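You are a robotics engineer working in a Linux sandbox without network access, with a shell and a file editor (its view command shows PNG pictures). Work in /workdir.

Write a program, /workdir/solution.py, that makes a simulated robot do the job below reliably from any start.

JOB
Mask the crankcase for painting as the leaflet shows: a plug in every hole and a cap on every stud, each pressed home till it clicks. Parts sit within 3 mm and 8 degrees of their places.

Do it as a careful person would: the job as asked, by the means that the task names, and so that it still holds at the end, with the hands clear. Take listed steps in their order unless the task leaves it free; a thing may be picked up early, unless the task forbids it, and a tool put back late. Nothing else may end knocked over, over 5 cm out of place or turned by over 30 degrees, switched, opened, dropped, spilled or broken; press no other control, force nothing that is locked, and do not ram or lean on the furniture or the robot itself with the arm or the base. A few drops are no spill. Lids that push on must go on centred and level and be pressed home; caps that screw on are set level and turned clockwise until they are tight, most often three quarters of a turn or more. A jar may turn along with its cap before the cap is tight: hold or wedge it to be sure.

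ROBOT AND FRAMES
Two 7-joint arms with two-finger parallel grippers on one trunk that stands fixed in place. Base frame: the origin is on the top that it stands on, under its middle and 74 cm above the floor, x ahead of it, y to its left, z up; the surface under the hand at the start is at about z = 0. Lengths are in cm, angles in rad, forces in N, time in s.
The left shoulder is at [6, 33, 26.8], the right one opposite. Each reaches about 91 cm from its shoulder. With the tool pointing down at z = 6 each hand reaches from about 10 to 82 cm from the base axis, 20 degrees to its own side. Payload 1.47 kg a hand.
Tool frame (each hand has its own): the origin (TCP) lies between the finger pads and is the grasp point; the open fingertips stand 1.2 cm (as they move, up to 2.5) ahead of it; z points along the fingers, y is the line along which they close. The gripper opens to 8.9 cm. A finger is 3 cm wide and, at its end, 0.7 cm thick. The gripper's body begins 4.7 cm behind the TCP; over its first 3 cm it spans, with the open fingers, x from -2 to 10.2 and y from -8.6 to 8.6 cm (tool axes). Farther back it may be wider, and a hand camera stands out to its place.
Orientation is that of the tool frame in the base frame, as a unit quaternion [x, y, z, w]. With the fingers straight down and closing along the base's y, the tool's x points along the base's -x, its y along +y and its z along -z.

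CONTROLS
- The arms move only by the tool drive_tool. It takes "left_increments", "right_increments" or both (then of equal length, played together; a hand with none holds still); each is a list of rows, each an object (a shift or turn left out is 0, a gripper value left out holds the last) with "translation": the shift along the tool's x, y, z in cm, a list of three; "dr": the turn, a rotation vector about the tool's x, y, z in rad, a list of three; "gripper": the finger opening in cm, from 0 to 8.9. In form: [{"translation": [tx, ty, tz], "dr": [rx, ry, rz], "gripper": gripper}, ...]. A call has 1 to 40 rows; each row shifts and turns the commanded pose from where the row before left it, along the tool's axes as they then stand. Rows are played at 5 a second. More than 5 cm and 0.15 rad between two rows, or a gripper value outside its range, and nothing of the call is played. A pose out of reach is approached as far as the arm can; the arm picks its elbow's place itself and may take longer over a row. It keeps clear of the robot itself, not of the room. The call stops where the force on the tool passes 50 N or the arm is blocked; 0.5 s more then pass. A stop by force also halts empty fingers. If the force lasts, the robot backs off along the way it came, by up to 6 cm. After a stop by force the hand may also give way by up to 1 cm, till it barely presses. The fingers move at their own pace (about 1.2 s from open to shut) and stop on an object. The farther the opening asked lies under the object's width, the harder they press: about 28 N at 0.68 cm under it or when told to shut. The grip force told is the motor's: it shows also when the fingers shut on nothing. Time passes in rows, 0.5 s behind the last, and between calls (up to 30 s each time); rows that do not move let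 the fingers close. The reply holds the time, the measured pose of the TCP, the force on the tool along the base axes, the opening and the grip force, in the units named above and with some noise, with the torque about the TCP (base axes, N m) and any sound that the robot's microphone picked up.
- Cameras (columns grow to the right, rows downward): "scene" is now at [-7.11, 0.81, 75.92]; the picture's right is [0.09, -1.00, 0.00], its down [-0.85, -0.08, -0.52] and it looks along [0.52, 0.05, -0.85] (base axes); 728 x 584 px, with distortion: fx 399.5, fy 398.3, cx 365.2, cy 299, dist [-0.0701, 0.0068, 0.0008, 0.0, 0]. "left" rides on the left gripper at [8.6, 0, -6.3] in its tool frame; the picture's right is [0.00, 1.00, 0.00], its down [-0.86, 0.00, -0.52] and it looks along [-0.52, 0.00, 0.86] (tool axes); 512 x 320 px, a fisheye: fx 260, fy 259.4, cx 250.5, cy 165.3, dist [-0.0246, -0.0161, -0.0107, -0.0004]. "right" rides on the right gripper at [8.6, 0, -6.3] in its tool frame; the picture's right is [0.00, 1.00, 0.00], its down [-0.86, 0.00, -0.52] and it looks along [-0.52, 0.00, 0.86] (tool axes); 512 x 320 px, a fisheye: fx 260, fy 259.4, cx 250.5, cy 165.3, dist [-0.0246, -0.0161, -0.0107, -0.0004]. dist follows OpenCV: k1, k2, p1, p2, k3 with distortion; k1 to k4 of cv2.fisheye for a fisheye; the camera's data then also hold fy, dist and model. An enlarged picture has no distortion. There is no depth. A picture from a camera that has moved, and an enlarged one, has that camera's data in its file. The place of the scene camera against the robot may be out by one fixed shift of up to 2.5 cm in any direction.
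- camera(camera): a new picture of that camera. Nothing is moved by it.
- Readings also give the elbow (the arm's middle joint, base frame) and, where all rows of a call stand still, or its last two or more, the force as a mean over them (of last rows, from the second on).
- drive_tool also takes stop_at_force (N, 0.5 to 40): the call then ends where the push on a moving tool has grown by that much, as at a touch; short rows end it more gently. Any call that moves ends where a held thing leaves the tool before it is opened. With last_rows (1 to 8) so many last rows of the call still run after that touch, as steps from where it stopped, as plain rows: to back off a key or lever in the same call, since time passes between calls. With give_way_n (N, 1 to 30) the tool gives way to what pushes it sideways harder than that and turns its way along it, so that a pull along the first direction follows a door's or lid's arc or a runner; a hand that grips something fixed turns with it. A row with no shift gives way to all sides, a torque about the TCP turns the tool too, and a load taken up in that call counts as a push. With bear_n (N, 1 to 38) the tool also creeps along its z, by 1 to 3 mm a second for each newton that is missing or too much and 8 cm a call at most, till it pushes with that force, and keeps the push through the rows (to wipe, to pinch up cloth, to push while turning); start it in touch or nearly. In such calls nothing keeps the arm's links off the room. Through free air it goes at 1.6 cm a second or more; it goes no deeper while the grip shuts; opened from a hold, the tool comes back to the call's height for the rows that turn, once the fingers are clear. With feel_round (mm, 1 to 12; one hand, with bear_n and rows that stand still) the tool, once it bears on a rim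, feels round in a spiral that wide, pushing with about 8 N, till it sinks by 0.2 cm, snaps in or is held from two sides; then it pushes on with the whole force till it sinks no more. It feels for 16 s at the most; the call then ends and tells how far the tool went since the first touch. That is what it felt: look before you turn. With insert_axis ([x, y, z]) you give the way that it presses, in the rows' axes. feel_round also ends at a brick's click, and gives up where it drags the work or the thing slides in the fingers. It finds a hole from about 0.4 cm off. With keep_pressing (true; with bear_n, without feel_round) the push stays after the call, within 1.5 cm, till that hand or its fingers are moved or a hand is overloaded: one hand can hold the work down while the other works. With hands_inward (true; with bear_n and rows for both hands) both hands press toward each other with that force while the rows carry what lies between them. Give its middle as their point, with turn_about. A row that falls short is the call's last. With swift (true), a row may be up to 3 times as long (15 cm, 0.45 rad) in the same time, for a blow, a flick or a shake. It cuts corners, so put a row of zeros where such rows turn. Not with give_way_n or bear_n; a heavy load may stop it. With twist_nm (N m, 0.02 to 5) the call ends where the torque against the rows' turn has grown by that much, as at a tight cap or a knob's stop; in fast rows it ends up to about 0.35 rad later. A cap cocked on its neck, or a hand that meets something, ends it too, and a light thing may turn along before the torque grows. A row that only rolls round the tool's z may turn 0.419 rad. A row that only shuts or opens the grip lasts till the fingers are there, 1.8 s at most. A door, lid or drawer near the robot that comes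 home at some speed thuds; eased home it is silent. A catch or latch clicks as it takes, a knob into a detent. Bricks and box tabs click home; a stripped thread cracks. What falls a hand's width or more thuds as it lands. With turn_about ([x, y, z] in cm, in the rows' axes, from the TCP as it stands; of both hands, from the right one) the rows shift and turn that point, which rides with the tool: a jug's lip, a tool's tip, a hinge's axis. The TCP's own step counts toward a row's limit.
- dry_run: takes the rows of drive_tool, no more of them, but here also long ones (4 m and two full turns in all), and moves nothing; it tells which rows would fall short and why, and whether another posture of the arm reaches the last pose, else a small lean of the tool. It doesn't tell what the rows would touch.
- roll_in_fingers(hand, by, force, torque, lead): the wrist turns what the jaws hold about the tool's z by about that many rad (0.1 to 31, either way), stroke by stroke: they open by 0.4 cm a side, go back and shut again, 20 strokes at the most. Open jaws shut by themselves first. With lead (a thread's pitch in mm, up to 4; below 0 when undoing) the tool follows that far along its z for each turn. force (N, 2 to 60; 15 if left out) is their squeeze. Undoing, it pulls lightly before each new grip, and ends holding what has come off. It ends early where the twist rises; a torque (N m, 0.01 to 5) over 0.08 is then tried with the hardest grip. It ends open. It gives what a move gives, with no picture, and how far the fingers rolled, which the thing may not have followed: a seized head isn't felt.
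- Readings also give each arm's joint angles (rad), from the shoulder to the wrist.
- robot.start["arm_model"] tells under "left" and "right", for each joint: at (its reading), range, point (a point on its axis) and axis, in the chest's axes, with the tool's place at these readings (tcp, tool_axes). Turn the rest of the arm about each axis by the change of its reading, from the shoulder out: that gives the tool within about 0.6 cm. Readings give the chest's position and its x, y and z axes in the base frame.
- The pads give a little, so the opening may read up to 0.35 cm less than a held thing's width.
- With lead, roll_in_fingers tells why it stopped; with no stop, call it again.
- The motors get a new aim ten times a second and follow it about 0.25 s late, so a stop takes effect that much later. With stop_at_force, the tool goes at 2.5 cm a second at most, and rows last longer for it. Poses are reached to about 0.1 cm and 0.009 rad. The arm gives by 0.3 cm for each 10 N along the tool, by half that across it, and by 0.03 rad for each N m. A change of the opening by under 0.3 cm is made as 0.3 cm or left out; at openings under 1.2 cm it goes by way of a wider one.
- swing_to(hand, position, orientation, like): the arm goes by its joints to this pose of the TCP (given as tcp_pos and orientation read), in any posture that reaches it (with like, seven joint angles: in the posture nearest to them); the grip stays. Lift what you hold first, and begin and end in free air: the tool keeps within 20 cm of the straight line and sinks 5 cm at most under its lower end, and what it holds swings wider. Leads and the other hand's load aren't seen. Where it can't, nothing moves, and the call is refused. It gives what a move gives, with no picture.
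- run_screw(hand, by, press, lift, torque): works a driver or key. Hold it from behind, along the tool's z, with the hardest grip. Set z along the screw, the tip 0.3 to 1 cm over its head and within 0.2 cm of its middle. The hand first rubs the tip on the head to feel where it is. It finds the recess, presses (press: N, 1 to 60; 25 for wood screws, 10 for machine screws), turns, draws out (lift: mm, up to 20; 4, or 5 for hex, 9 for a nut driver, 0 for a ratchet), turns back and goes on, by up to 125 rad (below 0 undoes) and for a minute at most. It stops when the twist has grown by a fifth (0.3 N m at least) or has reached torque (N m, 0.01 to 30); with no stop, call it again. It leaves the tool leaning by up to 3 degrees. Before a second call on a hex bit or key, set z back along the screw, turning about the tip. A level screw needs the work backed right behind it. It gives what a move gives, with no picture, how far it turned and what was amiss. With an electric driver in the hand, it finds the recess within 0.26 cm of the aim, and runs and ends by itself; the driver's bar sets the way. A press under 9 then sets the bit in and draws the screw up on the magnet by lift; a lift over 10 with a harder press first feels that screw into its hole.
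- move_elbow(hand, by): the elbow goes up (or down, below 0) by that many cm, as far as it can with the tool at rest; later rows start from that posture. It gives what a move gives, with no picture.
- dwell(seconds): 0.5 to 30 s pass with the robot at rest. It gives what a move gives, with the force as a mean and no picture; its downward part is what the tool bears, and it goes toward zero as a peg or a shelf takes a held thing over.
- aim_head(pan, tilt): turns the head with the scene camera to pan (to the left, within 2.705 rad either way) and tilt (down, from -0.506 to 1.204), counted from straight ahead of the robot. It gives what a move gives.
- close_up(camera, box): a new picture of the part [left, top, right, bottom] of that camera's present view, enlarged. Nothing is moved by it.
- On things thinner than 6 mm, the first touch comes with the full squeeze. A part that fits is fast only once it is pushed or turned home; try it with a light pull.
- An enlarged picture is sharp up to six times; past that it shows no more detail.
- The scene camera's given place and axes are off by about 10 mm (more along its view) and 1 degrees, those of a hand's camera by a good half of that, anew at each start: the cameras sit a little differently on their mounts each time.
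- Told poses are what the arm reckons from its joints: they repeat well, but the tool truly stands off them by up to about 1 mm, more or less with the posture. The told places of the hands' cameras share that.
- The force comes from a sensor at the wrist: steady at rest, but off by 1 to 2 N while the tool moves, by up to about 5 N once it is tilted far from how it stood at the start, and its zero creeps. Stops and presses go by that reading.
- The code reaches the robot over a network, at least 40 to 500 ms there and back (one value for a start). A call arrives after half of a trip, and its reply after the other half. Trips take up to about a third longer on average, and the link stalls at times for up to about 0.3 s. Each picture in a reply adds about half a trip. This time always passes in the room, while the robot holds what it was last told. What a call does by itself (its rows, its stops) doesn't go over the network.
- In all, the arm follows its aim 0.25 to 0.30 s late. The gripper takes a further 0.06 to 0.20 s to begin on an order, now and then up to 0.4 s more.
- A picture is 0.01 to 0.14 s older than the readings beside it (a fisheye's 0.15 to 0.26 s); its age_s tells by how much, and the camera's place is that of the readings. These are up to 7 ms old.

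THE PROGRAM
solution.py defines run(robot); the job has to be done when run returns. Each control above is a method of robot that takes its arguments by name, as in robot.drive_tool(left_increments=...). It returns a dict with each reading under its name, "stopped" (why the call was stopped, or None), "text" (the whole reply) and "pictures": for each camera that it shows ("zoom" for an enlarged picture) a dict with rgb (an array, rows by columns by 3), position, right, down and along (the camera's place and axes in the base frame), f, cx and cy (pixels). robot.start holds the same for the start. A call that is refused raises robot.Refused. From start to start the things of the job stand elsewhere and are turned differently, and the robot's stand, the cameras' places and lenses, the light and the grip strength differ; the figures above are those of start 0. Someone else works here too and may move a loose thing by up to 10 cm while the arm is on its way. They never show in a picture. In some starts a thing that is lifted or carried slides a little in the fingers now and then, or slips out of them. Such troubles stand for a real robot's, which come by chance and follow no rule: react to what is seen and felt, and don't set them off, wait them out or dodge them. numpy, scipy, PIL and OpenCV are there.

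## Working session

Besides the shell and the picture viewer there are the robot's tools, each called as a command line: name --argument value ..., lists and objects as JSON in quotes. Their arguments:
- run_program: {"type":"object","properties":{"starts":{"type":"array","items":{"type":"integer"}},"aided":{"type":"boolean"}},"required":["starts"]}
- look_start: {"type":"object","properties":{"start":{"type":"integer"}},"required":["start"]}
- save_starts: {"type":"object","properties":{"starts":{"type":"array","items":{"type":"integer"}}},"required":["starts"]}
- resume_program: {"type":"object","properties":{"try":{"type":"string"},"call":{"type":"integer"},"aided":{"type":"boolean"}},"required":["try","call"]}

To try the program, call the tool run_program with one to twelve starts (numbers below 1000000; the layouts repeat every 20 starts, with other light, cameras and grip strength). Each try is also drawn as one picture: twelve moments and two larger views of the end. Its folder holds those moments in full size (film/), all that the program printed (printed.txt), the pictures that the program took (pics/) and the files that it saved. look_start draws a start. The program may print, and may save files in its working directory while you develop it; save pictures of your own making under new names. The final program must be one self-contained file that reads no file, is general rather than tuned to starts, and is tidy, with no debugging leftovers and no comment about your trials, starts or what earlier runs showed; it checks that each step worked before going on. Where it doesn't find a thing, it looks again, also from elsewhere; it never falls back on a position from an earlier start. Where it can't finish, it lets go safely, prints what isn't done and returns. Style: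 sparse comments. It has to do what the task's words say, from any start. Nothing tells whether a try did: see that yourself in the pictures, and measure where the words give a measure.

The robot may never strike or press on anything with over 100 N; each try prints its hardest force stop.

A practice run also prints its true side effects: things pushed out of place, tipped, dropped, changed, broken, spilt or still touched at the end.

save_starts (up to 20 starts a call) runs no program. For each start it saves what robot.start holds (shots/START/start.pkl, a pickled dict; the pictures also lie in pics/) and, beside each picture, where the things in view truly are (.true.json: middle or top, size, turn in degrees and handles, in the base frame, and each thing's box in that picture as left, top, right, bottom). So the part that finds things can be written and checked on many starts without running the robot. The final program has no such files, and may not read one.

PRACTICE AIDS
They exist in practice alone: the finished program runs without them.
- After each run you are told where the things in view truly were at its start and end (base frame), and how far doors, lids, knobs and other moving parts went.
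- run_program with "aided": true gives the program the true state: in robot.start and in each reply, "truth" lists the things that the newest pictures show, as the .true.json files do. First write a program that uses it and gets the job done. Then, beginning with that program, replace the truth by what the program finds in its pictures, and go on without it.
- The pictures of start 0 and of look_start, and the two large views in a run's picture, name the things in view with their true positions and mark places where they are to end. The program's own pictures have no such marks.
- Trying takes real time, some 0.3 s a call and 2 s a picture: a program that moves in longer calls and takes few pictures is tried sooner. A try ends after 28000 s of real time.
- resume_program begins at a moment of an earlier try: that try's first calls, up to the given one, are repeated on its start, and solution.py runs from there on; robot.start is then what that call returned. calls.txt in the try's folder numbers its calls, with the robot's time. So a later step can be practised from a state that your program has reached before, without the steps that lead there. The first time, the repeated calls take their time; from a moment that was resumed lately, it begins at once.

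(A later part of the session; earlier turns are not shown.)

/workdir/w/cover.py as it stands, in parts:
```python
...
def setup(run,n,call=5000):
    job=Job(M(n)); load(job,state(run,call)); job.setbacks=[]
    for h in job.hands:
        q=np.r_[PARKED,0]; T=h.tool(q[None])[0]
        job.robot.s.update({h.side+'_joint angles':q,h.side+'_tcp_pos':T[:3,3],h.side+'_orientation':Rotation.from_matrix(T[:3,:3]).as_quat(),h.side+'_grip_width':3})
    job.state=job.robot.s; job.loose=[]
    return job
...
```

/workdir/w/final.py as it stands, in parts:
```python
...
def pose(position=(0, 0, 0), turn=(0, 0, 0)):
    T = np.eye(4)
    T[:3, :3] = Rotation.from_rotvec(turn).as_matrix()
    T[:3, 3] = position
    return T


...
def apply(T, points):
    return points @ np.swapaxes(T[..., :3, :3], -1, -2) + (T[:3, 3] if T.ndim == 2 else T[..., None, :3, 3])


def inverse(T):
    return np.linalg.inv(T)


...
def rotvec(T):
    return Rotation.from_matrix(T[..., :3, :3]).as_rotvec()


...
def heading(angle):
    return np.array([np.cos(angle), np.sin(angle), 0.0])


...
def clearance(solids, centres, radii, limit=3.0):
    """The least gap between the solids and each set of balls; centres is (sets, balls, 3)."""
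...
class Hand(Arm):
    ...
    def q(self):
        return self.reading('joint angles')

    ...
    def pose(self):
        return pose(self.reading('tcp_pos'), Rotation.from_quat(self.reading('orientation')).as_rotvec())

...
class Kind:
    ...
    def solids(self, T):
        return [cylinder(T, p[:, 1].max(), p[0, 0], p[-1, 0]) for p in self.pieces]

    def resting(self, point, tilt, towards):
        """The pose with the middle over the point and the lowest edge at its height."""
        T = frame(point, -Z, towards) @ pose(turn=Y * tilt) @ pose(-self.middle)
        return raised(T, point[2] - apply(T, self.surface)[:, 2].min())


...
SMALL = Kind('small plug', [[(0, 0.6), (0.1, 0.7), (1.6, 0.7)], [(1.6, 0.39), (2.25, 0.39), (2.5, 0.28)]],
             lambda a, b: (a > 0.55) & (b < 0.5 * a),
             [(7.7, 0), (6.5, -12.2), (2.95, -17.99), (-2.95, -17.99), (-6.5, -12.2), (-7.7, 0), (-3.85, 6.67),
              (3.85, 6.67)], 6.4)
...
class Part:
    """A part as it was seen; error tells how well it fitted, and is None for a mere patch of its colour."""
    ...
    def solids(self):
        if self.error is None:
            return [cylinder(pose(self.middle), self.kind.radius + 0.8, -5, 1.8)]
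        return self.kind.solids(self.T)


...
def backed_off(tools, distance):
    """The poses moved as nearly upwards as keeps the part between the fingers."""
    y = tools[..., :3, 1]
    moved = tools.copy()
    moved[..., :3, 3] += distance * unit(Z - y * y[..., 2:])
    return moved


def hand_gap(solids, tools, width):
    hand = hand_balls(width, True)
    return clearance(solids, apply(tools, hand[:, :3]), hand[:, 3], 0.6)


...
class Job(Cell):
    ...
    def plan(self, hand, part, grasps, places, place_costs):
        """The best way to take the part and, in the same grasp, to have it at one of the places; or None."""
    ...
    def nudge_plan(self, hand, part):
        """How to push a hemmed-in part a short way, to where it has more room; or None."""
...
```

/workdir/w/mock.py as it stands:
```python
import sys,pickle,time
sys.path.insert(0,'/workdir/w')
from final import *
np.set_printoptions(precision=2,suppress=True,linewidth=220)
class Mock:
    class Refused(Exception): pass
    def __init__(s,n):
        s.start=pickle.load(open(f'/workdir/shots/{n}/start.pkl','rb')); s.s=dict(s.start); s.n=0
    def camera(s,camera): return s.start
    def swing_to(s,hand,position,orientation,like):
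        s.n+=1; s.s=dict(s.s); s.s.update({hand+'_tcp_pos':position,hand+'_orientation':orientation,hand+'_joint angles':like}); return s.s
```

```bash
cd /workdir/src; cat a_geom.py b_arm.py c_motion.py
```

```text
"""Masks a crankcase: plugs in its holes and caps on its studs, in the leaflet's order."""
from contextlib import suppress
from functools import cache

import cv2
import numpy as np
from scipy.ndimage import gaussian_filter, map_coordinates
from scipy.optimize import least_squares
from scipy.spatial.transform import Rotation

# Lengths are in cm, poses are 4x4 matrices in the base frame.
X, Y, Z = np.eye(3)
BOARD_TOP = 1.2
BOSS_TOP = 4.8


class Trouble(Exception):
    """A step did not work; the job may go on with another try."""


def unit(v):
    v = np.asarray(v, float)
    return v / np.maximum(np.linalg.norm(v, axis=-1, keepdims=True), 1e-9)


def pose(position=(0, 0, 0), turn=(0, 0, 0)):
    T = np.eye(4)
    T[:3, :3] = Rotation.from_rotvec(turn).as_matrix()
    T[:3, 3] = position
    return T


def frame(position, z, x):
    z = unit(z)
    y = unit(np.cross(z, x))
    T = np.eye(4)
    T[:3] = np.column_stack([np.cross(y, z), y, z, position])
    return T


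def apply(T, points):
    return points @ np.swapaxes(T[..., :3, :3], -1, -2) + (T[:3, 3] if T.ndim == 2 else T[..., None, :3, 3])


def inverse(T):
    return np.linalg.inv(T)


def raised(T, height):
    return pose(Z * height) @ T


def rotvec(T):
    return Rotation.from_matrix(T[..., :3, :3]).as_rotvec()


def angle_between(a, b):
    return np.arccos(np.clip((unit(a) * unit(b)).sum(-1), -1, 1))


def heading(angle):
    return np.array([np.cos(angle), np.sin(angle), 0.0])


def grid(*axes):
    return np.stack(np.meshgrid(*axes, indexing='ij'), -1).reshape(-1, len(axes))


def beyond(a, b):
    """Distance from a region, given the signed distances from two bounds that cross."""
    return np.hypot(np.maximum(a, 0), np.maximum(b, 0)) + np.minimum(np.maximum(a, b), 0)


class Solid:
    """A prism from z0 to z1 in the frame T; plan gives the signed distance from its cross-section."""

    def __init__(self, T, plan, z0, z1):
        self.T, self.plan, self.z0, self.z1 = T, plan, z0, z1

    def distance(self, points):
        x, y, z = np.moveaxis((points - self.T[:3, 3]) @ self.T[:3, :3], -1, 0)
        return beyond(self.plan(x, y), np.maximum(self.z0 - z, z - self.z1))


def box(T, low, high):
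    return Solid(T, lambda x, y: beyond(np.maximum(low[0] - x, x - high[0]), np.maximum(low[1] - y, y - high[1])),
                 low[2], high[2])


def cylinder(T, radius, z0, z1, bore=-1e3):
    return Solid(T, lambda x, y: np.maximum(np.hypot(x, y) - radius, bore - np.hypot(x, y)), z0, z1)


def clearance(solids, centres, radii, limit=3.0):
    """The least gap between the solids and each set of balls; centres is (sets, balls, 3)."""
    if not len(centres):
        return np.zeros(0)
    middles = (centres.max(0) + centres.min(0)) / 2
    reach = np.linalg.norm(centres.max(0) - middles, axis=1) + radii + limit
    gaps = np.full(len(centres), limit)
    for solid in solids:
        near = solid.distance(middles) < reach
        if near.any():
            gaps = np.minimum(gaps, (solid.distance(centres[:, near]) - radii[near]).min(1))
    return gaps


# The right arm as balls (link, x, y, z, radius) about its shoulder, all joints at zero; the left is its mirror image.
ARM_BALLS = np.array([
    (0, 0, 0, -22, 7), (0, 0, 0, -14, 6), (1, 0, 0, -7, 5.5), (1, 0, 0, 0, 5.8), (2, 0, 7.5, 0, 5.7),
    (2, 0, 7.5, 6, 5.5), (2, 0, 7.5, 11.5, 5.7), (2, 0, 0, 11.5, 5.5), (2, 0, 0, 17, 5.2), (3, 0, 1, 23, 5),
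    (3, 2.5, 2.5, 27, 5), (3, 5.25, 2.5, 29.3, 5.5), (3, 5.25, -2.5, 29.3, 5.2), (4, 5.25, -6.7, 29.3, 5.7),
    (4, 1.5, -6.5, 34, 5.4), (4, -2.5, -6.5, 39, 5.4), (4, -2.5, 0.5, 38.5, 5.4), (4, -2.5, 0, 44, 5.2),
    (4, -2.5, -3.5, 45, 5), (5, -2.5, 0, 50, 5), (5, -2.5, -4.5, 54.5, 3.8), (5, -2.5, -6.5, 59, 3.6),
    (5, -2.5, -5, 63.55, 4.8), (6, -2.5, 1.5, 63.55, 5.2), (6, -10.1, 0.5, 63, 5.4), (6, -10.1, 0, 69.5, 4.6)])
# The gripper's body, camera and fittings as balls (x, y, z, radius) in the tool frame.
BODY_BALLS = np.array(
    [(x, y, -5.8, 1.25) for x in (-1.3, 1.3) for y in (-4.1, -1.4, 1.4, 4.1)]
    + [(0, y, z, r) for y in (-2.2, 2.2) for z, r in ((-8.3, 3.4), (-12.3, 3.9))]
    + [(9, 0, -8.2, 2.6), (6, 0, -10.5, 1.3), (-4.2, 0, -9.6, 2), (-4.2, 0, -11.2, 2), (0, -5.5, -16.5, 1.5)])
PAD = 1.5


def fingertip(width):
    return np.sqrt(30.25 - (width / 2 - 0.9) ** 2) - 2.99


def hand_balls(width, fine=False):
    """The hand at this opening as (x, y, z, radius); fine gives the fingers as points of their surface."""
    tip, y = fingertip(width), width / 2
    corner = np.array([0, np.interp(width, (0, 3.2, 8.9), (4.7, 6, 8)),
                       np.interp(width, (0, 3.2, 8.9), (-4, -4.8, -7)), 1.25])
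    joint = np.array([0, y + 1.1, tip - 4.6, 1.15])
    side = [joint + (corner - joint) * s for s in (0, 0.33, 0.67, 1)] + [(corner + (0, 4, -9, 1.25)) / 2]
    if fine:
        xs = np.linspace(-1.55, 1.55, 9)
        side += [*grid(xs, (y, y + 0.35, y + 0.7), [tip], [0]),
                 *grid(xs[::2], (y, y + 0.7), tip - np.array([0.4, 0.8, 1.3, 1.9, 2.6, 3.4, 4.2]), [0]),
                 *grid((-0.85, 0, 0.85), [y + 1.35], tip - np.array([0.9, 1.6, 2.4, 3.2]), [0])]
    else:
        side += [*grid((-0.8, 0.8), [y + 0.5], tip - np.array([0.7, 2, 3.3]), [1.1])]
    return np.vstack([side, np.array(side) * (1, -1, 1, 1), BODY_BALLS])


class Arm:
    """Kinematics and body of one arm; joint angles come as rows, many postures at once."""

    def __init__(self, start, side):
        model, axes = start['arm_model'][side], np.array(start['chest axes'])
        self.side, self.sign = side, 1 if side == 'right' else -1
        self.at, self.limits = np.array(model['at']), np.array(model['range']) + (0.12, -0.12)
        self.points = np.array(model['point']) @ axes + start['chest position']
        self.axes = unit(np.array(model['axis']) @ axes)
        tool_axes = np.array(model['tool_axes']) @ axes
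        self.tool_at = frame(np.array(model['tcp']) @ axes + start['chest position'], tool_axes[2], tool_axes[0])
        self.twists = np.zeros((7, 4, 4))
        self.twists[:, :3, :3] = np.cross(np.eye(3), self.axes[:, None])
        self.twists[:, :3, 3] = np.cross(self.points, self.axes)
        self.link = ARM_BALLS[:, 0].astype(int)
        upright = np.c_[ARM_BALLS[:, 1:4] * (1, self.sign, 1) + self.points[0], np.ones(len(self.link))]
        self.centres = inverse(self.links(np.zeros((1, 7)))[0, self.link]) @ upright[..., None]

    def links(self, q):
        angle = (q - self.at)[..., None, None]
        steps = np.eye(4) + np.sin(angle) * self.twists + (1 - np.cos(angle)) * (self.twists @ self.twists)
        chain = [np.broadcast_to(np.eye(4), (len(q), 4, 4))]
        for i in range(7):
            chain.append(chain[-1] @ steps[:, i])
        return np.stack(chain, 1)

    def tool(self, q):
        return self.links(q)[:, 7] @ self.tool_at

    def balls(self, q, hand):
        links = self.links(q)
        arm = (links[:, self.link] @ self.centres)[..., :3, 0]
        centres = np.concatenate([arm, apply(links[:, 7] @ self.tool_at, hand[:, :3])], 1)
        return centres, np.r_[ARM_BALLS[:, 4], hand[:, 3]]

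    def solve(self, targets, q, steps=25):
        """Postures for the targets from the guesses q, the third joint kept; also which of them are valid."""
        q = np.array(q, float)
        for _ in range(steps):
            links = self.links(q)
            tools = links[:, 7] @ self.tool_at
            error = np.c_[(targets[:, :3, 3] - tools[:, :3, 3]) / 30, rotvec(targets @ inverse(tools))]
            if np.abs(error).max() < 1e-5:
                break
            axes = (links[:, :7, :3, :3] @ self.axes[..., None])[..., 0]
            pivots = (links[:, :7, :3, :3] @ self.points[..., None])[..., 0] + links[:, :7, :3, 3]
            J = np.concatenate([np.cross(axes, tools[:, None, :3, 3] - pivots) / 30, axes], 2)
            J[:, 2] = 0
            change = (J @ np.linalg.solve(J.transpose(0, 2, 1) @ J + 1e-3 * np.eye(6), error[..., None]))[..., 0]
            q += change * np.minimum(1, 0.6 / np.maximum(np.abs(change).max(1, keepdims=True), 1e-9))
        q = (q + np.pi) % (2 * np.pi) - np.pi
        inside = ((q > self.limits[:, 0]) & (q < self.limits[:, 1])).all(1)
        return q, inside & (np.abs(error).max(1) < 1e-3) & (q[:, 3] > 0.6) & (q[:, 3] < 2.95) & (q[:, 5] > 0.2)

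    def postures(self, targets):
        """Valid postures for the targets, with the index of the target of each."""
        rows = grid(np.arange(len(targets)), (-1.2, -0.7, -0.25, 0.25, 0.7), (-1.6, 0, 1.6))
        index = rows[:, 0].astype(int)
        away = targets[index, :3, 3] - 20 * targets[index, :3, 2] - self.points[0]
        q = np.tile([0, -0.1, 0, 1.8, 0, 1.2, 0], (len(rows), 1))
        q[:, 0] = self.sign * np.arctan2(away[:, 1], away[:, 0]) - rows[:, 1]
        q[:, 2], q[:, 4] = rows[:, 1], rows[:, 2]
        q, valid = self.solve(targets[index], q)
        _, first = np.unique(np.c_[index, q.round(1)][valid], axis=0, return_index=True)
        return q[valid][first], index[valid][first]


class Hand(Arm):
    """One arm with its planning and its moves."""

    def __init__(self, job, side):
        super().__init__(job.robot.start, side)
        self.job, self.robot = job, job.robot
        self.rng = np.random.default_rng(1)
        self.aim = self.pose
        self.held, self.load = None, np.zeros((0, 4))
        self.lens = self.robot.camera(camera=side)['pictures'][side]
        self.seat = inverse(self.pose) @ frame(self.lens['position'], self.lens['along'], self.lens['right'])
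        self.mount, self.case = np.eye(4), None

    def reading(self, name):
        return np.array(self.job.state[f'{self.side}_{name}'])

    @property
    def q(self):
        return self.reading('joint angles')

    @property
    def force(self):
        return self.reading('ft_force')

    @property
    def width(self):
        return float(np.clip(self.reading('grip_width'), 0, 8.9))

    @property
    def pose(self):
        return pose(self.reading('tcp_pos'), Rotation.from_quat(self.reading('orientation')).as_rotvec())

    def hold(self, part):
        """Notes the part in the fingers, with its pose in the tool frame, or None."""
        self.held = part
        self.load = np.array([(*part.middle, np.hypot(part.kind.radius, 1))] if part else np.zeros((0, 4)))

    def shape(self):
        return np.vstack([hand_balls(self.width), self.load])

    def room(self, q, hand=None, solids=None):
        """The least gap of each posture to the room, the other arm and itself."""
        centres, radii = self.balls(q, self.shape() if hand is None else hand)
        link = np.r_[self.link, np.full(len(radii) - len(self.link), 7)]
        other = self.job.other(self)
        others, other_radii = other.balls(other.q[None], other.shape())
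        solids = self.job.solids() if solids is None else solids
        gaps = [clearance(solids, centres[:, link > 1], radii[link > 1])]
        for a, b, rb in ((link > 1, others, other_radii + 2), (link > 4, centres[:, link < 3], radii[link < 3]),
                         (link == 7, centres[:, link == 4], radii[link == 4])):
            squares = ((centres[:, a] ** 2).sum(2)[:, :, None] + (b ** 2).sum(2)[:, None]
                       - 2 * centres[:, a] @ b.transpose(0, 2, 1))
            gaps.append((np.sqrt(np.maximum(squares, 0)) - radii[a, None] - rb).min((1, 2)))
        return np.minimum.reduce(gaps)

    def strain(self, q, travel=0.12):
        """How awkward each posture is."""
        edge = np.minimum(q - self.limits[:, 0], self.limits[:, 1] - q).min(1)
        return (3 * np.maximum(0.35 - edge, 0) + 4 * np.maximum(0.5 - q[:, 5], 0) + 0.3 * np.abs(q[:, 2])
                + 2 * np.maximum(1 - q[:, 3], 0) + 0.15 * np.abs(q[:, 4]) + travel * np.abs(q - self.q).sum(1))

    def route(self, goal, direct=True):
        """Postures that lead to the goal through free air, or None."""
        start, solids = self.q, self.job.solids()
        ends = self.room(np.array([start, goal]), solids=solids)

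        def advance(a, b):
            """The posture up to which the way from a to b is free."""
            q = np.linspace(a, b, int(np.abs(a - b).max() / 0.04) + 3)
            need = np.minimum.reduce([np.full(len(q), 2.0), ends[0] - 0.15 + 4 * np.abs(q - start).max(1),
                                      ends[1] - 0.15 + 4 * np.abs(q - goal).max(1)])
            for first in range(0, len(q), 20):
                blocked = np.flatnonzero(self.room(q[first:first + 20], solids=solids) < need[first:first + 20])
                if len(blocked):
                    return q[max(first + blocked[0] - 3, 0)]
            return b

        def nearest(tree, q):
            return min(tree, key=lambda path: np.abs(path[-1] - q).sum())

        if direct and advance(start, goal) is goal:
            return [goal]
        trees = [[[start]], [[goal]]]
        for n in range(500):
            near, far = trees[n % 2], trees[1 - n % 2]
            share = self.rng.uniform(0, 1, 7 if n % 4 > 1 else 1)
            via = np.clip(start + (goal - start) * share + self.rng.normal(0, 0.12 + n / 600, 7), *self.limits.T)
            via[5] = max(via[5], 0.4)
            path = nearest(near, via)
            via = advance(path[-1], via)
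            if np.abs(via - path[-1]).max() < 0.1:
                continue
            near.append(path + [via])
            back = nearest(far, via)
            if advance(back[-1], via) is via:
                whole = (near[-1] + back[::-1])[::-1 if n % 2 else 1]
                short = [0] if direct else [0, 1]
                while short[-1] < len(whole) - 1:
                    short.append(next(i for i in range(len(whole) - 1, short[-1], -1)
                                      if i == short[-1] + 1 or advance(whole[short[-1]], whole[i]) is whole[i]))
                return [whole[i] for i in short[1:]]
        return None

    def travel(self, goal, path=None):
        for attempt in range(5):
            path = path or self.route(goal, attempt < 2)
            if path is None:
                raise Trouble('no free way')
            if all(self.swing(q) for q in path):
                return
            path = None
        raise Trouble('the arm does not follow its way')

    def swing(self, goal):
        """Goes straight by the joints, in short stages; tells whether the arm kept to them."""
        start = self.q
        stages = int(np.ceil((np.abs(goal - start) / (0.6, 0.5, 0.6, 0.6, 0.9, 0.8, 1.6)).max() + 1e-6))
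        for q in np.linspace(start, goal, stages + 1)[1:]:
            target = self.tool(q[None])[0]
            try:
                self.job.note(self.robot.swing_to(hand=self.side, position=target[:3, 3].tolist(), like=q.tolist(),
                                                  orientation=Rotation.from_matrix(target[:3, :3]).as_quat().tolist()))
            except self.robot.Refused:
                return False
            self.aim = target
            if self.job.state['stopped']:
                self.aim = self.pose
                raise Trouble(self.job.state['stopped'])
            planned, real = self.balls(np.array([q, self.q]), self.load[:0])[0][:, self.link > 2]
            if np.abs(planned - real).max() > 3:
                return False
        return True

    def reach(self, targets, costs=0.0, margin=1.5):
        """Goes to the best of these poses; gives its index."""
        targets = np.array(targets)
        q, index = self.postures(targets)
        if len(q):
            gaps = self.room(q)
            cost = self.strain(q) + (np.zeros(len(targets)) + costs)[index] + 0.5 * (3 - gaps)
            for i in [i for i in np.argsort(cost) if gaps[i] > margin][:4]:
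                path = self.route(q[i])
                if path:
                    self.travel(q[i], path)
                    return index[i]
        raise Trouble('out of reach')

    def drive(self, rows, **options):
        try:
            self.job.note(self.robot.drive_tool(**{f'{self.side}_increments': rows}, **options))
        except self.robot.Refused as refusal:
            self.aim = self.pose
            raise Trouble(refusal) from None
        if self.job.state['stopped'] or 'bear_n' in options:
            self.aim = self.pose
        return self.job.state

    def line(self, target, step=1.5, slow=0.0, **options):
        """Moves the tool straight to the target, the last slow cm gently; gives why it stopped, if it did."""
        change = inverse(self.aim) @ target
        shift, turn = change[:3, 3], rotvec(change)
        length = np.linalg.norm(shift)
        share = max(1 - slow / max(length, 1e-6), 0) if slow else 1
        fast = int(np.ceil(share * max(length / step, np.linalg.norm(turn) / 0.1, 1e-6)))
        gentle = int(np.ceil((1 - share) * max(length, np.linalg.norm(turn) * 2) / 0.1))
        marks = np.r_[np.linspace(0, share, min(fast, 12) + 1), np.linspace(share, 1, min(gentle, 28) + 1)[1:]]
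        rows = [{'translation': (shift @ pose(turn=turn * a)[:3, :3] * (b - a)).tolist(),
                 'dr': (turn * (b - a)).tolist()} for a, b in zip(marks, marks[1:])]
        self.aim = target.copy()
        return self.drive(rows, **options)['stopped']

    def grip(self, opening):
        self.drive([{'gripper': float(np.clip(opening, 0, 8.9))}, {}])

    def look(self, point, size):
        """A view by the hand's camera of about that many cm round the point."""
        self.job.note(self.robot.dwell(seconds=0.5))
        return close_up(self.robot, self.side, self.lens, self.pose @ self.seat, self.mount, point, size)

    def sighting(self, point, distance, yaw, ahead=0.3, aside=0.0, lean=0.0):
        """The pose from which the camera sees the point at these angles from the tool's z."""
        T = frame(point, -Z, heading(yaw)) @ pose(turn=Y * lean)
        ray = unit([-np.tan(ahead), np.tan(aside), 1])
        return T @ pose(-distance * ray - self.seat[:3, 3])
```

```bash
cd /workdir/src; cat d_things.py g_station.py x_debug.py dev.sh; cat ../w/st.py
```

```text
class Kind:
    """A sort of part. Its frame has z from the top to the end that goes in; pieces are (z, radius) profiles."""

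    def __init__(self, name, pieces, colour, seats, seat_height):
        self.name, self.pieces, self.colour = name, [np.array(p, float) for p in pieces], colour
        self.seats, self.seat_height = np.array(seats, float), seat_height
        self.length = pieces[-1][-1][0]
        self.radius = max(p[:, 1].max() for p in self.pieces)
        self.grip_length, self.grip_radius = self.pieces[0].max(0)
        self.middle = Z * self.length / 2
        self.lying = np.pi / 2 + np.arctan((self.radius - self.grip_radius) / 1.5)
        # The tilts at which it may be set down, with their costs: a flanged plug settles on its foot, others lie.
        self.rests = ([(0, 0), (0.45, 0.8), (0.85, 2), (self.lying, 6)] if len(pieces) > 2
                      else [(self.lying, 0), (2.15, 3)])
        angles = np.linspace(0, 2 * np.pi, 48, endpoint=False)
        self.rings = [np.array([(r * np.cos(a), r * np.sin(a), z) for z, r in p for a in angles]) for p in pieces]
        self.surface = np.vstack(self.rings)[::3]

    def tinge(self, a, b):
        """Like the colour's test, but true also where glare pales it."""
        return self.colour(a, b) | self.colour(1.4 * a, 1.4 * b) | self.colour(1.9 * a, 1.9 * b)

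    def solids(self, T):
        return [cylinder(T, p[:, 1].max(), p[0, 0], p[-1, 0]) for p in self.pieces]

    def resting(self, point, tilt, towards):
        """The pose with the middle over the point and the lowest edge at its height."""
        T = frame(point, -Z, towards) @ pose(turn=Y * tilt) @ pose(-self.middle)
        return raised(T, point[2] - apply(T, self.surface)[:, 2].min())


def flanged(flange, foot):
    return [[(0, 0.65), (0.1, 0.75), (1.6, 0.75)], [(1.6, flange), (1.9, flange)],
            [(1.9, foot), (2.53, foot), (2.8, foot - 0.12)]]


# A colour is a test on log(red / green) and log(green / blue). Seats are counted from the crankcase's widest bore.
SMALL = Kind('small plug', [[(0, 0.6), (0.1, 0.7), (1.6, 0.7)], [(1.6, 0.39), (2.25, 0.39), (2.5, 0.28)]],
             lambda a, b: (a > 0.55) & (b < 0.5 * a),
             [(7.7, 0), (6.5, -12.2), (2.95, -17.99), (-2.95, -17.99), (-6.5, -12.2), (-7.7, 0), (-3.85, 6.67),
              (3.85, 6.67)], 6.4)
MEDIUM = Kind('medium plug', flanged(1.2, 0.85), lambda a, b: (a < -0.3) & (b > 0.1), [(2.6, -14), (-3.8, -8.6)], 6.7)
LARGE = Kind('large plug', flanged(1.7, 1.38), lambda a, b: (a + b < -0.42) & (b < -0.2),
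             [(2.2, -8.6), (-2.2, -13.8)], 6.7)
WIDE = Kind('wide plug', flanged(2.3, 1.95), lambda a, b: (a > 0.42) & (b > 0.5) & (b > 0.6 * a) & (a + b > 1.15),
            [(0, 0)], 6.7)
CAP = Kind('stud cap', [[(0, 0.61), (0.15, 0.75), (2.45, 0.75), (2.5, 0.71)]],
           lambda a, b: (a > -0.1) & (a < 0.42) & (b > 0.62) & (b > 0.25 + 1.6 * a),
           [(3.65, 2.55), (3.65, -2.55), (-3.65, 2.55), (-3.65, -2.55)], 7.3)
KINDS = (SMALL, MEDIUM, LARGE, WIDE, CAP)
# Each hole as (x, y, radius, outer radius of its boss).
HOLES = np.array([(*seat, *radii) for kind, radii in zip(KINDS, ((0.44, 0.93), (0.9, 1.35), (1.43, 1.86), (2, 2.46)))
                  for seat in kind.seats])
CASE_FLOOR = 3.7
RACK_TOP = 2.2
RACK_HOLES = grid((-6, -2, 2, 6), (-2, 2), [0.46], [1.0])
STUD_TOP = 6.8


def case_outline(x, y):
    return np.hypot(x, y - np.clip(y, -12.2, 0)) - np.interp(y, (-12.2, 0), (6.5, 7.7))


def case_solids(T):
    solids = [Solid(T, lambda x, y: case_outline(x, y) - 0.1, 0, CASE_FLOOR),
              Solid(T, lambda x, y: np.abs(case_outline(x, y) + 0.2) - 0.35, 0, BOSS_TOP - 0.35),
              box(T, (-7, -0.15, 0), (7, 0.15, CASE_FLOOR + 0.35)),
              box(T, (-0.15, -5.5, 0), (0.15, 7, CASE_FLOOR + 0.35))]
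    solids += [cylinder(T @ pose((x, y, 0)), outer, 0, BOSS_TOP, inner) for x, y, inner, outer in HOLES]
    return solids + [cylinder(T @ pose((x, y, 0)), radius, 0, top)
                     for x, y in CAP.seats for radius, top in ((0.85, BOSS_TOP), (0.4, STUD_TOP))]


class Part:
    """A part as it was seen; error tells how well it fitted, and is None for a mere patch of its colour."""

    def __init__(self, kind, T, error=None):
        self.kind, self.T, self.error = kind, T, error

    @property
    def middle(self):
        return apply(self.T, self.kind.middle)

    @property
    def tilt(self):
        return angle_between(self.T[:3, 2], -Z)

    @property
    def reversed(self):
        return self.T @ pose(2 * self.kind.middle, X * np.pi)

    def solids(self):
        if self.error is None:
            return [cylinder(pose(self.middle), self.kind.radius + 0.8, -5, 1.8)]
        return self.kind.solids(self.T)


def find_board(views, case):
    """The wooden board under the crankcase: its pose, with x away from the robot, and its half sizes."""
    step = 0.15
    xs, ys = np.arange(6, case[0, 3] + 35, step), np.arange(-65, 55, step) + case[1, 3]
    warmth = mosaic(views, [v.ratios[0] + v.ratios[1] for v in views], pose(Z * BOARD_TOP), xs, ys)
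    away = case_outline(*apply(inverse(case), grid(xs, ys, [0])).T[:2]).reshape(warmth.shape)
    wood, metal = np.nanmedian(warmth[(away > 3) & (away < 7)]), np.nanmedian(warmth[away < -1])
    mask = ((warmth > 0.55 * wood + 0.45 * metal) & (warmth < wood + 0.45) | (away < 3)).astype(np.uint8)
    mask = cv2.morphologyEx(mask, cv2.MORPH_OPEN, cv2.getStructuringElement(cv2.MORPH_ELLIPSE, (21, 21)))
    contour = max(cv2.findContours(mask, cv2.RETR_EXTERNAL, cv2.CHAIN_APPROX_NONE)[0], key=cv2.contourArea)[:, 0]
    edge = np.c_[xs[contour[:, 1]], ys[contour[:, 0]], np.zeros(len(contour))]
    yaw = (np.radians(cv2.minAreaRect(edge[:, :2].astype(np.float32))[2]) + np.pi / 4) % (np.pi / 2) - np.pi / 4
    local = apply(pose(turn=-Z * yaw), edge)[:, :2]
    low, high = (np.array([np.median(c[np.abs(c - end(c)) < 0.6]) for c in local.T]) for end in (np.min, np.max))
    return pose(turn=Z * yaw) @ pose((*(low + high) / 2, 0)), (high - low + step) / 2


def find_rack(views, case, board, half):
    def over_case(x, y):
        return case_outline(*apply(inverse(case), grid(x, y, [0])).T[:2]).reshape(len(x), len(y)) < 2.5

    T, _ = find_holes(views, RACK_HOLES, RACK_TOP, board[:2, 3], half, 0.2, np.arange(0, np.pi, 0.06), over_case)
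    return fit_rack(views, T)


def fit_rack(views, T):
    T, score = find_holes(views, RACK_HOLES, RACK_TOP, T[:2, 3], (1, 1), 0.06, rotvec(T)[2] + np.arange(-6, 7) * 0.007)
    return [box(T, (-8.25, -4.35, 0), (8.25, 4.35, RACK_TOP))] if score > 0.15 else []


def find_leaflet(views, board, half):
    """The leaflet, which leans back behind the board."""
    greys = [v.grey for v in views]
    xs, ys = half[0] + np.arange(0.5, 9, 0.1), np.arange(-half[1] - 8, half[1] + 8, 0.15)
    rise = np.gradient(gaussian_filter(np.nanmean(np.log(mosaic(views, greys, board, xs, ys) + 10), 1), 1.5))
    foot = xs[np.argmax(rise > 0.6 * rise.max())]
    T = board @ pose((foot - 0.7, 0, 0), Y * -np.pi / 3)
    flat = np.log(mosaic(views, greys, T, np.arange(1.4, 7.4, 0.2), ys) + 10)
    lines = np.nan_to_num(np.median(np.abs(np.gradient(flat, axis=1)), 0))
    sides = ys[lines > 0.3 * lines.max()]
    face = np.array([(1.9, sides.min(), 0), (31, sides.min(), 0), (31, sides.max(), 0), (1.9, sides.max(), 0)])
    return box(T, (0.55, sides.min() - 0.3, -8), (31, sides.max() + 0.3, 0)), apply(T, face)




# ---- development only
import time, pickle, os, traceback
np.set_printoptions(precision=2, suppress=True, linewidth=250)
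LOG = open('log.txt', 'w', buffering=1); T0 = time.time(); CALLS = [0]; TRUTH = [[]]; VIEWS = []
def log(*a): print(f'[{CALLS[0]} {time.time()-T0:.0f}]', *a, file=LOG)
def pdesc(p):
    if p is None: return 'None'
    a = p.T[:3, 2]
    s = f'{p.kind.name} {p.middle} tilt {np.degrees(p.tilt):.0f} az {np.degrees(np.arctan2(a[1], a[0])):.0f} e {p.error if p.error is None else round(p.error,3)}'
    ts = [t for t in TRUTH[0] if t['name'] == p.kind.name]
    if ts:
        t = min(ts, key=lambda t: np.linalg.norm(t['centre'] - p.middle))
        s += f' | dtrue {p.middle - t["centre"]} tilt {t.get("tilt")}'
    return s
def odesc(o):
    a = o.G[:3, 2]
    return f'cost {o.cost:.2f} ang {np.degrees(np.arctan2(a[0], a[2])):.0f} G {o.G[:3,3]} w {o.width:.1f}/{o.opening:.1f} tool {o.tool[:3,3]} z {o.tool[:3,2]} q {o.q}'
class Proxy:
    def __init__(s, r): s.r = r; s.start = r.start; s.Refused = r.Refused
    def __getattr__(s, n):
        f = getattr(s.r, n)
        def g(**k):
            CALLS[0] += 1
            try: r = f(**k)
            except s.Refused as e: log('REFUSED', n, e); raise
            t = r.get('truth')
            if t and n == 'close_up': TRUTH[0] = t if isinstance(t, list) else t['things']
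            heard = [l for l in r['text'].split('\n') if l and not l.startswith(('stopped in', 'stops so far', 'left j', 'right j', 'left_', 'right_', 'chest', 'head', 'clock', 'truth', 'zoom', 'picture'))] if n in ('drive_tool', 'swing_to', 'dwell') else []
            if n == 'drive_tool':
                h = 'left' if 'left_increments' in k else 'right'
                log('  drive', h[0], len(k[h + '_increments']), {a: b for a, b in k.items() if 'incr' not in a and a != 'insert_axis'}, np.array(r[h + '_tcp_pos']), 'F', np.array(r[h + '_ft_force']), 'w', r[h + '_grip_width'], r[h + '_grasp_force'], (r['stopped'] or '')[:75], heard or '')
            elif r.get('stopped') or heard: log('  ', n, r['stopped'], heard)
            return r
        return g
def wrap(cls, name, pre=None, post=None):
    f = getattr(cls, name)
    def g(s, *a, **k):
        t = time.process_time()
        if pre: pre(s, *a)
        try: r = f(s, *a, **k)
        except Trouble as e: log(name, 'TROUBLE', e); raise
        if post: post(s, r, time.process_time() - t, *a)
        return r
    setattr(cls, name, g)
def save(job, *a):
    d = {k: v for k, v in job.__dict__.items() if k in ('case', 'board', 'half', 'leaflet', 'mount', 'lens', 'stages', 'setbacks', 'blanks')}
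    d['hands'] = [(h.mount, h.case) for h in job.hands]
    d['parts'] = [[(KINDS.index(p.kind), p.T, p.error) for p in ps] for ps in (job.loose, job.seated)]
    d['open'] = [job.open_seats[k] for k in KINDS]
    d['solids'] = [[(s.T, s.z0, s.z1, [c.cell_contents for c in s.plan.__closure__ or ()], s.plan.__qualname__) for s in ss] for ss in (job.floors, job.bounds)]
    pickle.dump(d, open(f'state_{CALLS[0]}.pkl', 'wb'))
def load(job, f):
    d = pickle.load(open(f, 'rb'))
    for h, (m, c) in zip(job.hands, d.pop('hands')): h.mount, h.case = m, c
    job.loose, job.seated = [[Part(KINDS[k], T, e) for k, T, e in ps] for ps in d.pop('parts')]
    job.open_seats = dict(zip(KINDS, d.pop('open')))
    fl, bo = [[box(T, c[1], c[0]) for T, z0, z1, c, n in ss if n.startswith('box') and not (z1 == CASE_FLOOR + 0.35)] for ss in d.pop('solids')]
    job.__dict__.update(d); job.snaps = len(job.seated); job.rack = fl[2:]; job.bounds = bo; job.move_case(np.eye(4)); job.last_view = job.overviews()[1]
wrap(Job, 'fill_one', lambda s, k: log('==== fill', k.name, 'clock', s.state['clock']))
wrap(Cell, 'calibrate_hand', None, lambda s, r, t, h: log('calibrated', h.side, h.case[:3, 3], rotvec(h.case) * 100, h.mount[:3, 3], f'{t:.1f}s'))
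wrap(Cell, 'set_up', None, lambda s, r, t: log('set up', s.board[:2, 3], s.half, s.mount[:3, 3], s.floors[-1].T[:3, 3], f'{t:.1f}s'))
wrap(Cell, 'survey', None, lambda s, r, t: (save(s), log('survey', f'{t:.1f}s', ' '.join(f'{p.kind.name[:2]}({p.middle[0]:.1f},{p.middle[1]:.1f})' for p in s.loose))))
wrap(Cell, 'inspect', None, lambda s, r, t, h, k, p: log('inspect', h.side, p, f'{t:.1f}s', pdesc(r[0]), r[1], *['\n      ' + pdesc(x) for x in s.loose if x.error is not None and x is not r[0]]))
wrap(Job, 'plan', None, lambda s, r, t, *a: log('plan', 'ROUGH' if a[2].slack > 1 else '', f'{t:.1f}s', *(['\n      ' + odesc(o) for o in r] if r else ['none'])))
wrap(Job, 'slide_plan', None, lambda s, r, t, *a: log('slide plan', f'{t:.1f}s', r and (r[1][:3, 3], r[1][:3, 2], r[2])))
_carry = Job.carry
def carry(s, hand, move, goal):
    _carry(s, hand, move, goal)
    if TRUTH[0] and np.ndim(goal) == 1:
        T = hand.pose @ hand.held.T
        close_up(hand.robot, hand.side, hand.lens, hand.pose @ hand.seat, hand.mount, apply(T, hand.held.kind.middle), 6)
        log('HELD', pdesc(Part(hand.held.kind, T)))
Job.carry = carry
_fc = follow_case
def follow_case(a, b, case):
    r = _fc(a, b, case); d = inverse(case) @ r; log(f'FOLLOW {d[0,3]:.3f} {d[1,3]:.3f} {rotvec(d)[2]*10:.3f}', 'SAME' if r is case else ''); return r
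_sc = shows_colour
def shows_colour(v, p):
    r = _sc(v, p)
    if not r: log('MISSING', pdesc(p))
    return r
wrap(Job, 'insert', lambda s, h, w: log('insert level', (w.tool @ w.G @ inverse(h.held.T))[:3, 3]))
_rw = right_way_round
def right_way_round(cap, view):
    r = _rw(cap, view); mouth = end_on(cap, view.T[:3, 3]) > 0
    disc = grid(*[np.arange(-0.45, 0.46, 0.05)] * 2, [CAP.length * mouth])
    discs = disc[np.hypot(disc[:, 0], disc[:, 1]) < 0.45] + np.arange(-0.2, 0.21, 0.04)[:, None, None] * Z
    dark, light = np.percentile(sample(view.grey, view.project(apply(cap.T, discs))), (5, 95), axis=1)
    log(f'MOUTH end_on {end_on(cap, view.T[:3, 3]):.2f} even {(dark/light).max():.2f} flipped {not r}'); return r
wrap(Job, 'nudge_plan', None, lambda s, r, t, *a: log('nudge plan', f'{t:.1f}s', r and (r[1][:3, 3], r[1][:3, 2], r[1][:3, 0], r[2])))
wrap(Hand, 'travel', None, lambda s, r, t, *q: log('  travel', s.side[0], s.pose[:3, 3], f'{t:.1f}s'))
_fit = fit_part
def fit_part(kind, T, views, *a, **k):
    r = _fit(kind, T, views, *a, **k)
    if len(views) == 1: log('  single fit', pdesc(r), 'moved', r.middle - apply(T, kind.middle))
    return r
_fr = fit_rack
def fit_rack(views, T):
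    r = _fr(views, T); log('RACK', len(views), r and (r[0].T[:3, 3], (r[0].T - T)[:3, 3], rotvec(r[0].T)[2] - rotvec(T)[2])); return r
wrap(Job, 'press', lambda s, h, p: log('PRESS', pdesc(p)), lambda s, r, t, *a: log('PRESSED', r))
_run = run
def run(robot):
    try:
        if os.path.exists('/workdir/resume.txt'):
            f = open('/workdir/resume.txt').read().strip()
            CALLS[0] = int(f.split('_')[-1][:-4]) - 2
            Job.set_up = lambda s: load(s, f)
            first = pickle.load(open('/workdir/shots/%s/start.pkl' % f.split('start')[1].split('/')[0], 'rb'))
            robot.start = {**first, **robot.dwell(seconds=0.5), 'pictures': first['pictures'], 'arm_model': first['arm_model']}
        if os.path.exists('/workdir/hook.py'): exec(open('/workdir/hook.py').read(), globals())
        _run(Proxy(robot))
    except Exception: log(traceback.format_exc()); raise
    log('END')
#!/bin/bash
cd /workdir/src; cat a_geom.py b_arm.py c_motion.py d_things.py e_vision.py f_grasp.py g_station.py h_cell.py i_job.py > ../w/final.py
cat ../w/final.py x_debug.py > ../solution.py; python3 -m py_compile ../solution.py
import pickle,sys,glob,numpy as np,cv2
sys.path.insert(0,'/workdir/w')
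from final import *
from show import files,pic,sheet,view
np.set_printoptions(precision=2, suppress=True, linewidth=250)
def state(run,call=None):
    fs=sorted(glob.glob(f'/workdir/runs/{run}/state_*.pkl'),key=lambda f:int(f.split('_')[-1][:-4]))
    f=fs[0] if call is None else [f for f in fs if int(f.split('_')[-1][:-4])<=call][-1]
    return pickle.load(open(f,'rb'))
def boxes(d):
    return [(T,c[1],c[0]) for ss in d['solids'] for T,z0,z1,c,n in ss if n.startswith('box') and z1 in (BOARD_TOP,RACK_TOP) or n.startswith('box') and z0==-8]
def load(job,d):
    d=dict(d)
    for h, (m, c) in zip(job.hands, d.pop('hands')): h.mount, h.case = m, c
    job.loose, job.seated = [[Part(KINDS[k], T, e) for k, T, e in ps] for ps in d.pop('parts')]
    job.open_seats = dict(zip(KINDS, d.pop('open')))
    fl, bo = [[box(T, c[1], c[0]) for T, z0, z1, c, n in ss if n.startswith('box') and not (z1 == CASE_FLOOR + 0.35)] for ss in d.pop('solids')]
    job.__dict__.update(d); job.rack=fl[2:]; job.bounds = bo; job.move_case(np.eye(4))
def overlay(run,call,side):
    d=state(run,call); F=files(run); p=pic(F[call]); v=View(p,d['hands'][side][0]); im=p['rgb'][...,::-1].copy()
    for T,lo,hi in boxes(d):
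        c=[(lo[0],lo[1]),(hi[0],lo[1]),(hi[0],hi[1]),(lo[0],hi[1]),(lo[0],lo[1])]
        for a,b in zip(c,c[1:]):
            P=apply(T,np.linspace((*a,hi[2]),(*b,hi[2]),400)); P=P[apply(inverse(v.T),P)[:,2]>2]
            for q in v.project(P):
                if v.shows(q): cv2.circle(im,tuple(q.round().astype(int).tolist()),1,(255,255,0),-1)
    cv2.putText(im,f'{call} {v.scale(np.array([*v.T[:2,3],0])+v.T[:3,2]*0):.0f}',(5,28),0,1,(255,0,255),2)
    return im
if __name__=='__main__':
    sheet([overlay('016_start2',210,0),overlay('016_start2',206,0)]+[overlay('016_start12',c,1) for c in (335,344,182,186)],3,520)
    d=state('016_start2'); print(d['board'],d['half'],boxes(d)[-1])
```

```bash
cd /workdir/w; export OMP_NUM_THREADS=1; cat > t50.py <<'E'
from cover import *
job=setup('026_start60',0)
print('board',job.board[:3,3],rotvec(job.board),job.half)
stand=job.bounds[-1]; print(stand.T, [c.cell_contents for c in stand.plan.__closure__])
kind=SMALL; p=np.array([55.95,23.93,0]); T=kind.resting(p,kind.lying,heading(np.radians(33))); part=Part(kind,T,0.01)
job.seated=[q for q in job.seated if q.kind is SMALL]
job.loose=[part]
print('local',apply(inverse(job.board),p), 'leaflet',apply(inverse(job.board),job.leaflet))
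skin=apply(T,kind.surface); solids=job.solids(part)
print('start clearance',[round(float(clearance([s],skin[None],0*skin[:,0])[0]),2) for s in solids if clearance([s],skin[None],0*skin[:,0])[0]<1])
for a in np.arange(16)*np.pi/8:
    way=heading(a)
    print(round(np.degrees(a)), [round(float(clearance(solids, skin + np.linspace(0, l, 8)[:, None, None] * way, 0 * skin[:, 0]).min()),2) for l in (1.5,3.5)])
import final
def stroke(hand, part, solids, tools, shifts, costs):
    gaps = np.minimum(hand_gap(solids, tools, 0), hand_gap(part.solids(), tools, 0))
    g0=gaps.copy()
    gaps = np.minimum(gaps, hand_gap(solids + part.solids(), backed_off(tools, 1), 0))
    print(len(tools),(g0>0.06).sum(),(gaps>0.06).sum())
    n=[0,0,0,0]
    for i in [i for i in np.argsort(costs - 5 * np.minimum(gaps, 0.3)) if gaps[i] > 0.06]:
        track = np.array([pose(shifts[i] * share) @ tools[i] for share in np.linspace(0, 1, 20)])
        a=hand_gap(part.solids(), track, 0).min() < -0.2; b=hand_gap(solids, track, 0).min() > 0.06
        n[0]+=a; n[1]+=b; n[2]+=a and b
    print(n)
job.stroke=stroke
for h in job.hands:
    job.nudge_plan(h,part)
E
time python3 t50.py; ls /workdir/runs/026_start60 | head -40; ls /workdir/runs/026_start60/film
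```

```text
board [36.3   2.95  0.  ] [0. 0. 0.] [16.28 36.  ]
[[ 0.5   0.   -0.87 54.28]
 [ 0.    1.    0.    2.95]
 [ 0.87  0.    0.5   0.  ]
 [ 0.    0.    0.    1.  ]] [(31, np.float64(20.19999999999803), 0), (0.55, np.float64(-22.70000000000157), -8)]
local [19.65 20.98  0.  ] leaflet [[ 18.93 -22.4    1.65]
 [ 33.48 -22.4   26.85]
 [ 33.48  19.9   26.85]
 [ 18.93  19.9    1.65]]
start clearance [-0.0, -0.44]
0 [-0.44, -0.44]
22 [-0.44, -0.44]
45 [-0.44, -0.44]
68 [-0.44, -0.44]
90 [-0.44, -0.44]
112 [-0.44, -0.44]
135 [-0.44, -0.47]
158 [-0.44, -0.5]
180 [-0.44, -0.5]
202 [-0.44, -0.5]
225 [-0.68, -0.68]
247 [-0.96, -1.07]
270 [-1.12, -1.67]
292 [-1.01, -2.32]
315 [-1.35, -2.21]
338 [-1.01, -1.78]
0 0 0
[0, 0, 0, 0]
0 0 0
[0, 0, 0, 0]
calls.txt
film
film.png
log.txt
pics
printed.txt
solution.py
state_1000.pkl
state_1090.pkl
state_1178.pkl
state_1268.pkl
state_1363.pkl
state_142.pkl
state_1452.pkl
state_1543.pkl
state_206.pkl
state_280.pkl
state_315.pkl
state_355.pkl
state_397.pkl
state_435.pkl
state_460.pkl
state_553.pkl
state_643.pkl
state_733.pkl
state_80.pkl
state_823.pkl
state_912.pkl
00_0s.png
01_70s.png
02_153s.png
03_299s.png
04_572s.png
05_785s.png
06_1082s.png
07_1483s.png
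08_2028s.png
09_2369s.png
10_2768s.png
11_3121s.png
real	0m0.818s
user	0m0.665s
sys	0m0.076s
```

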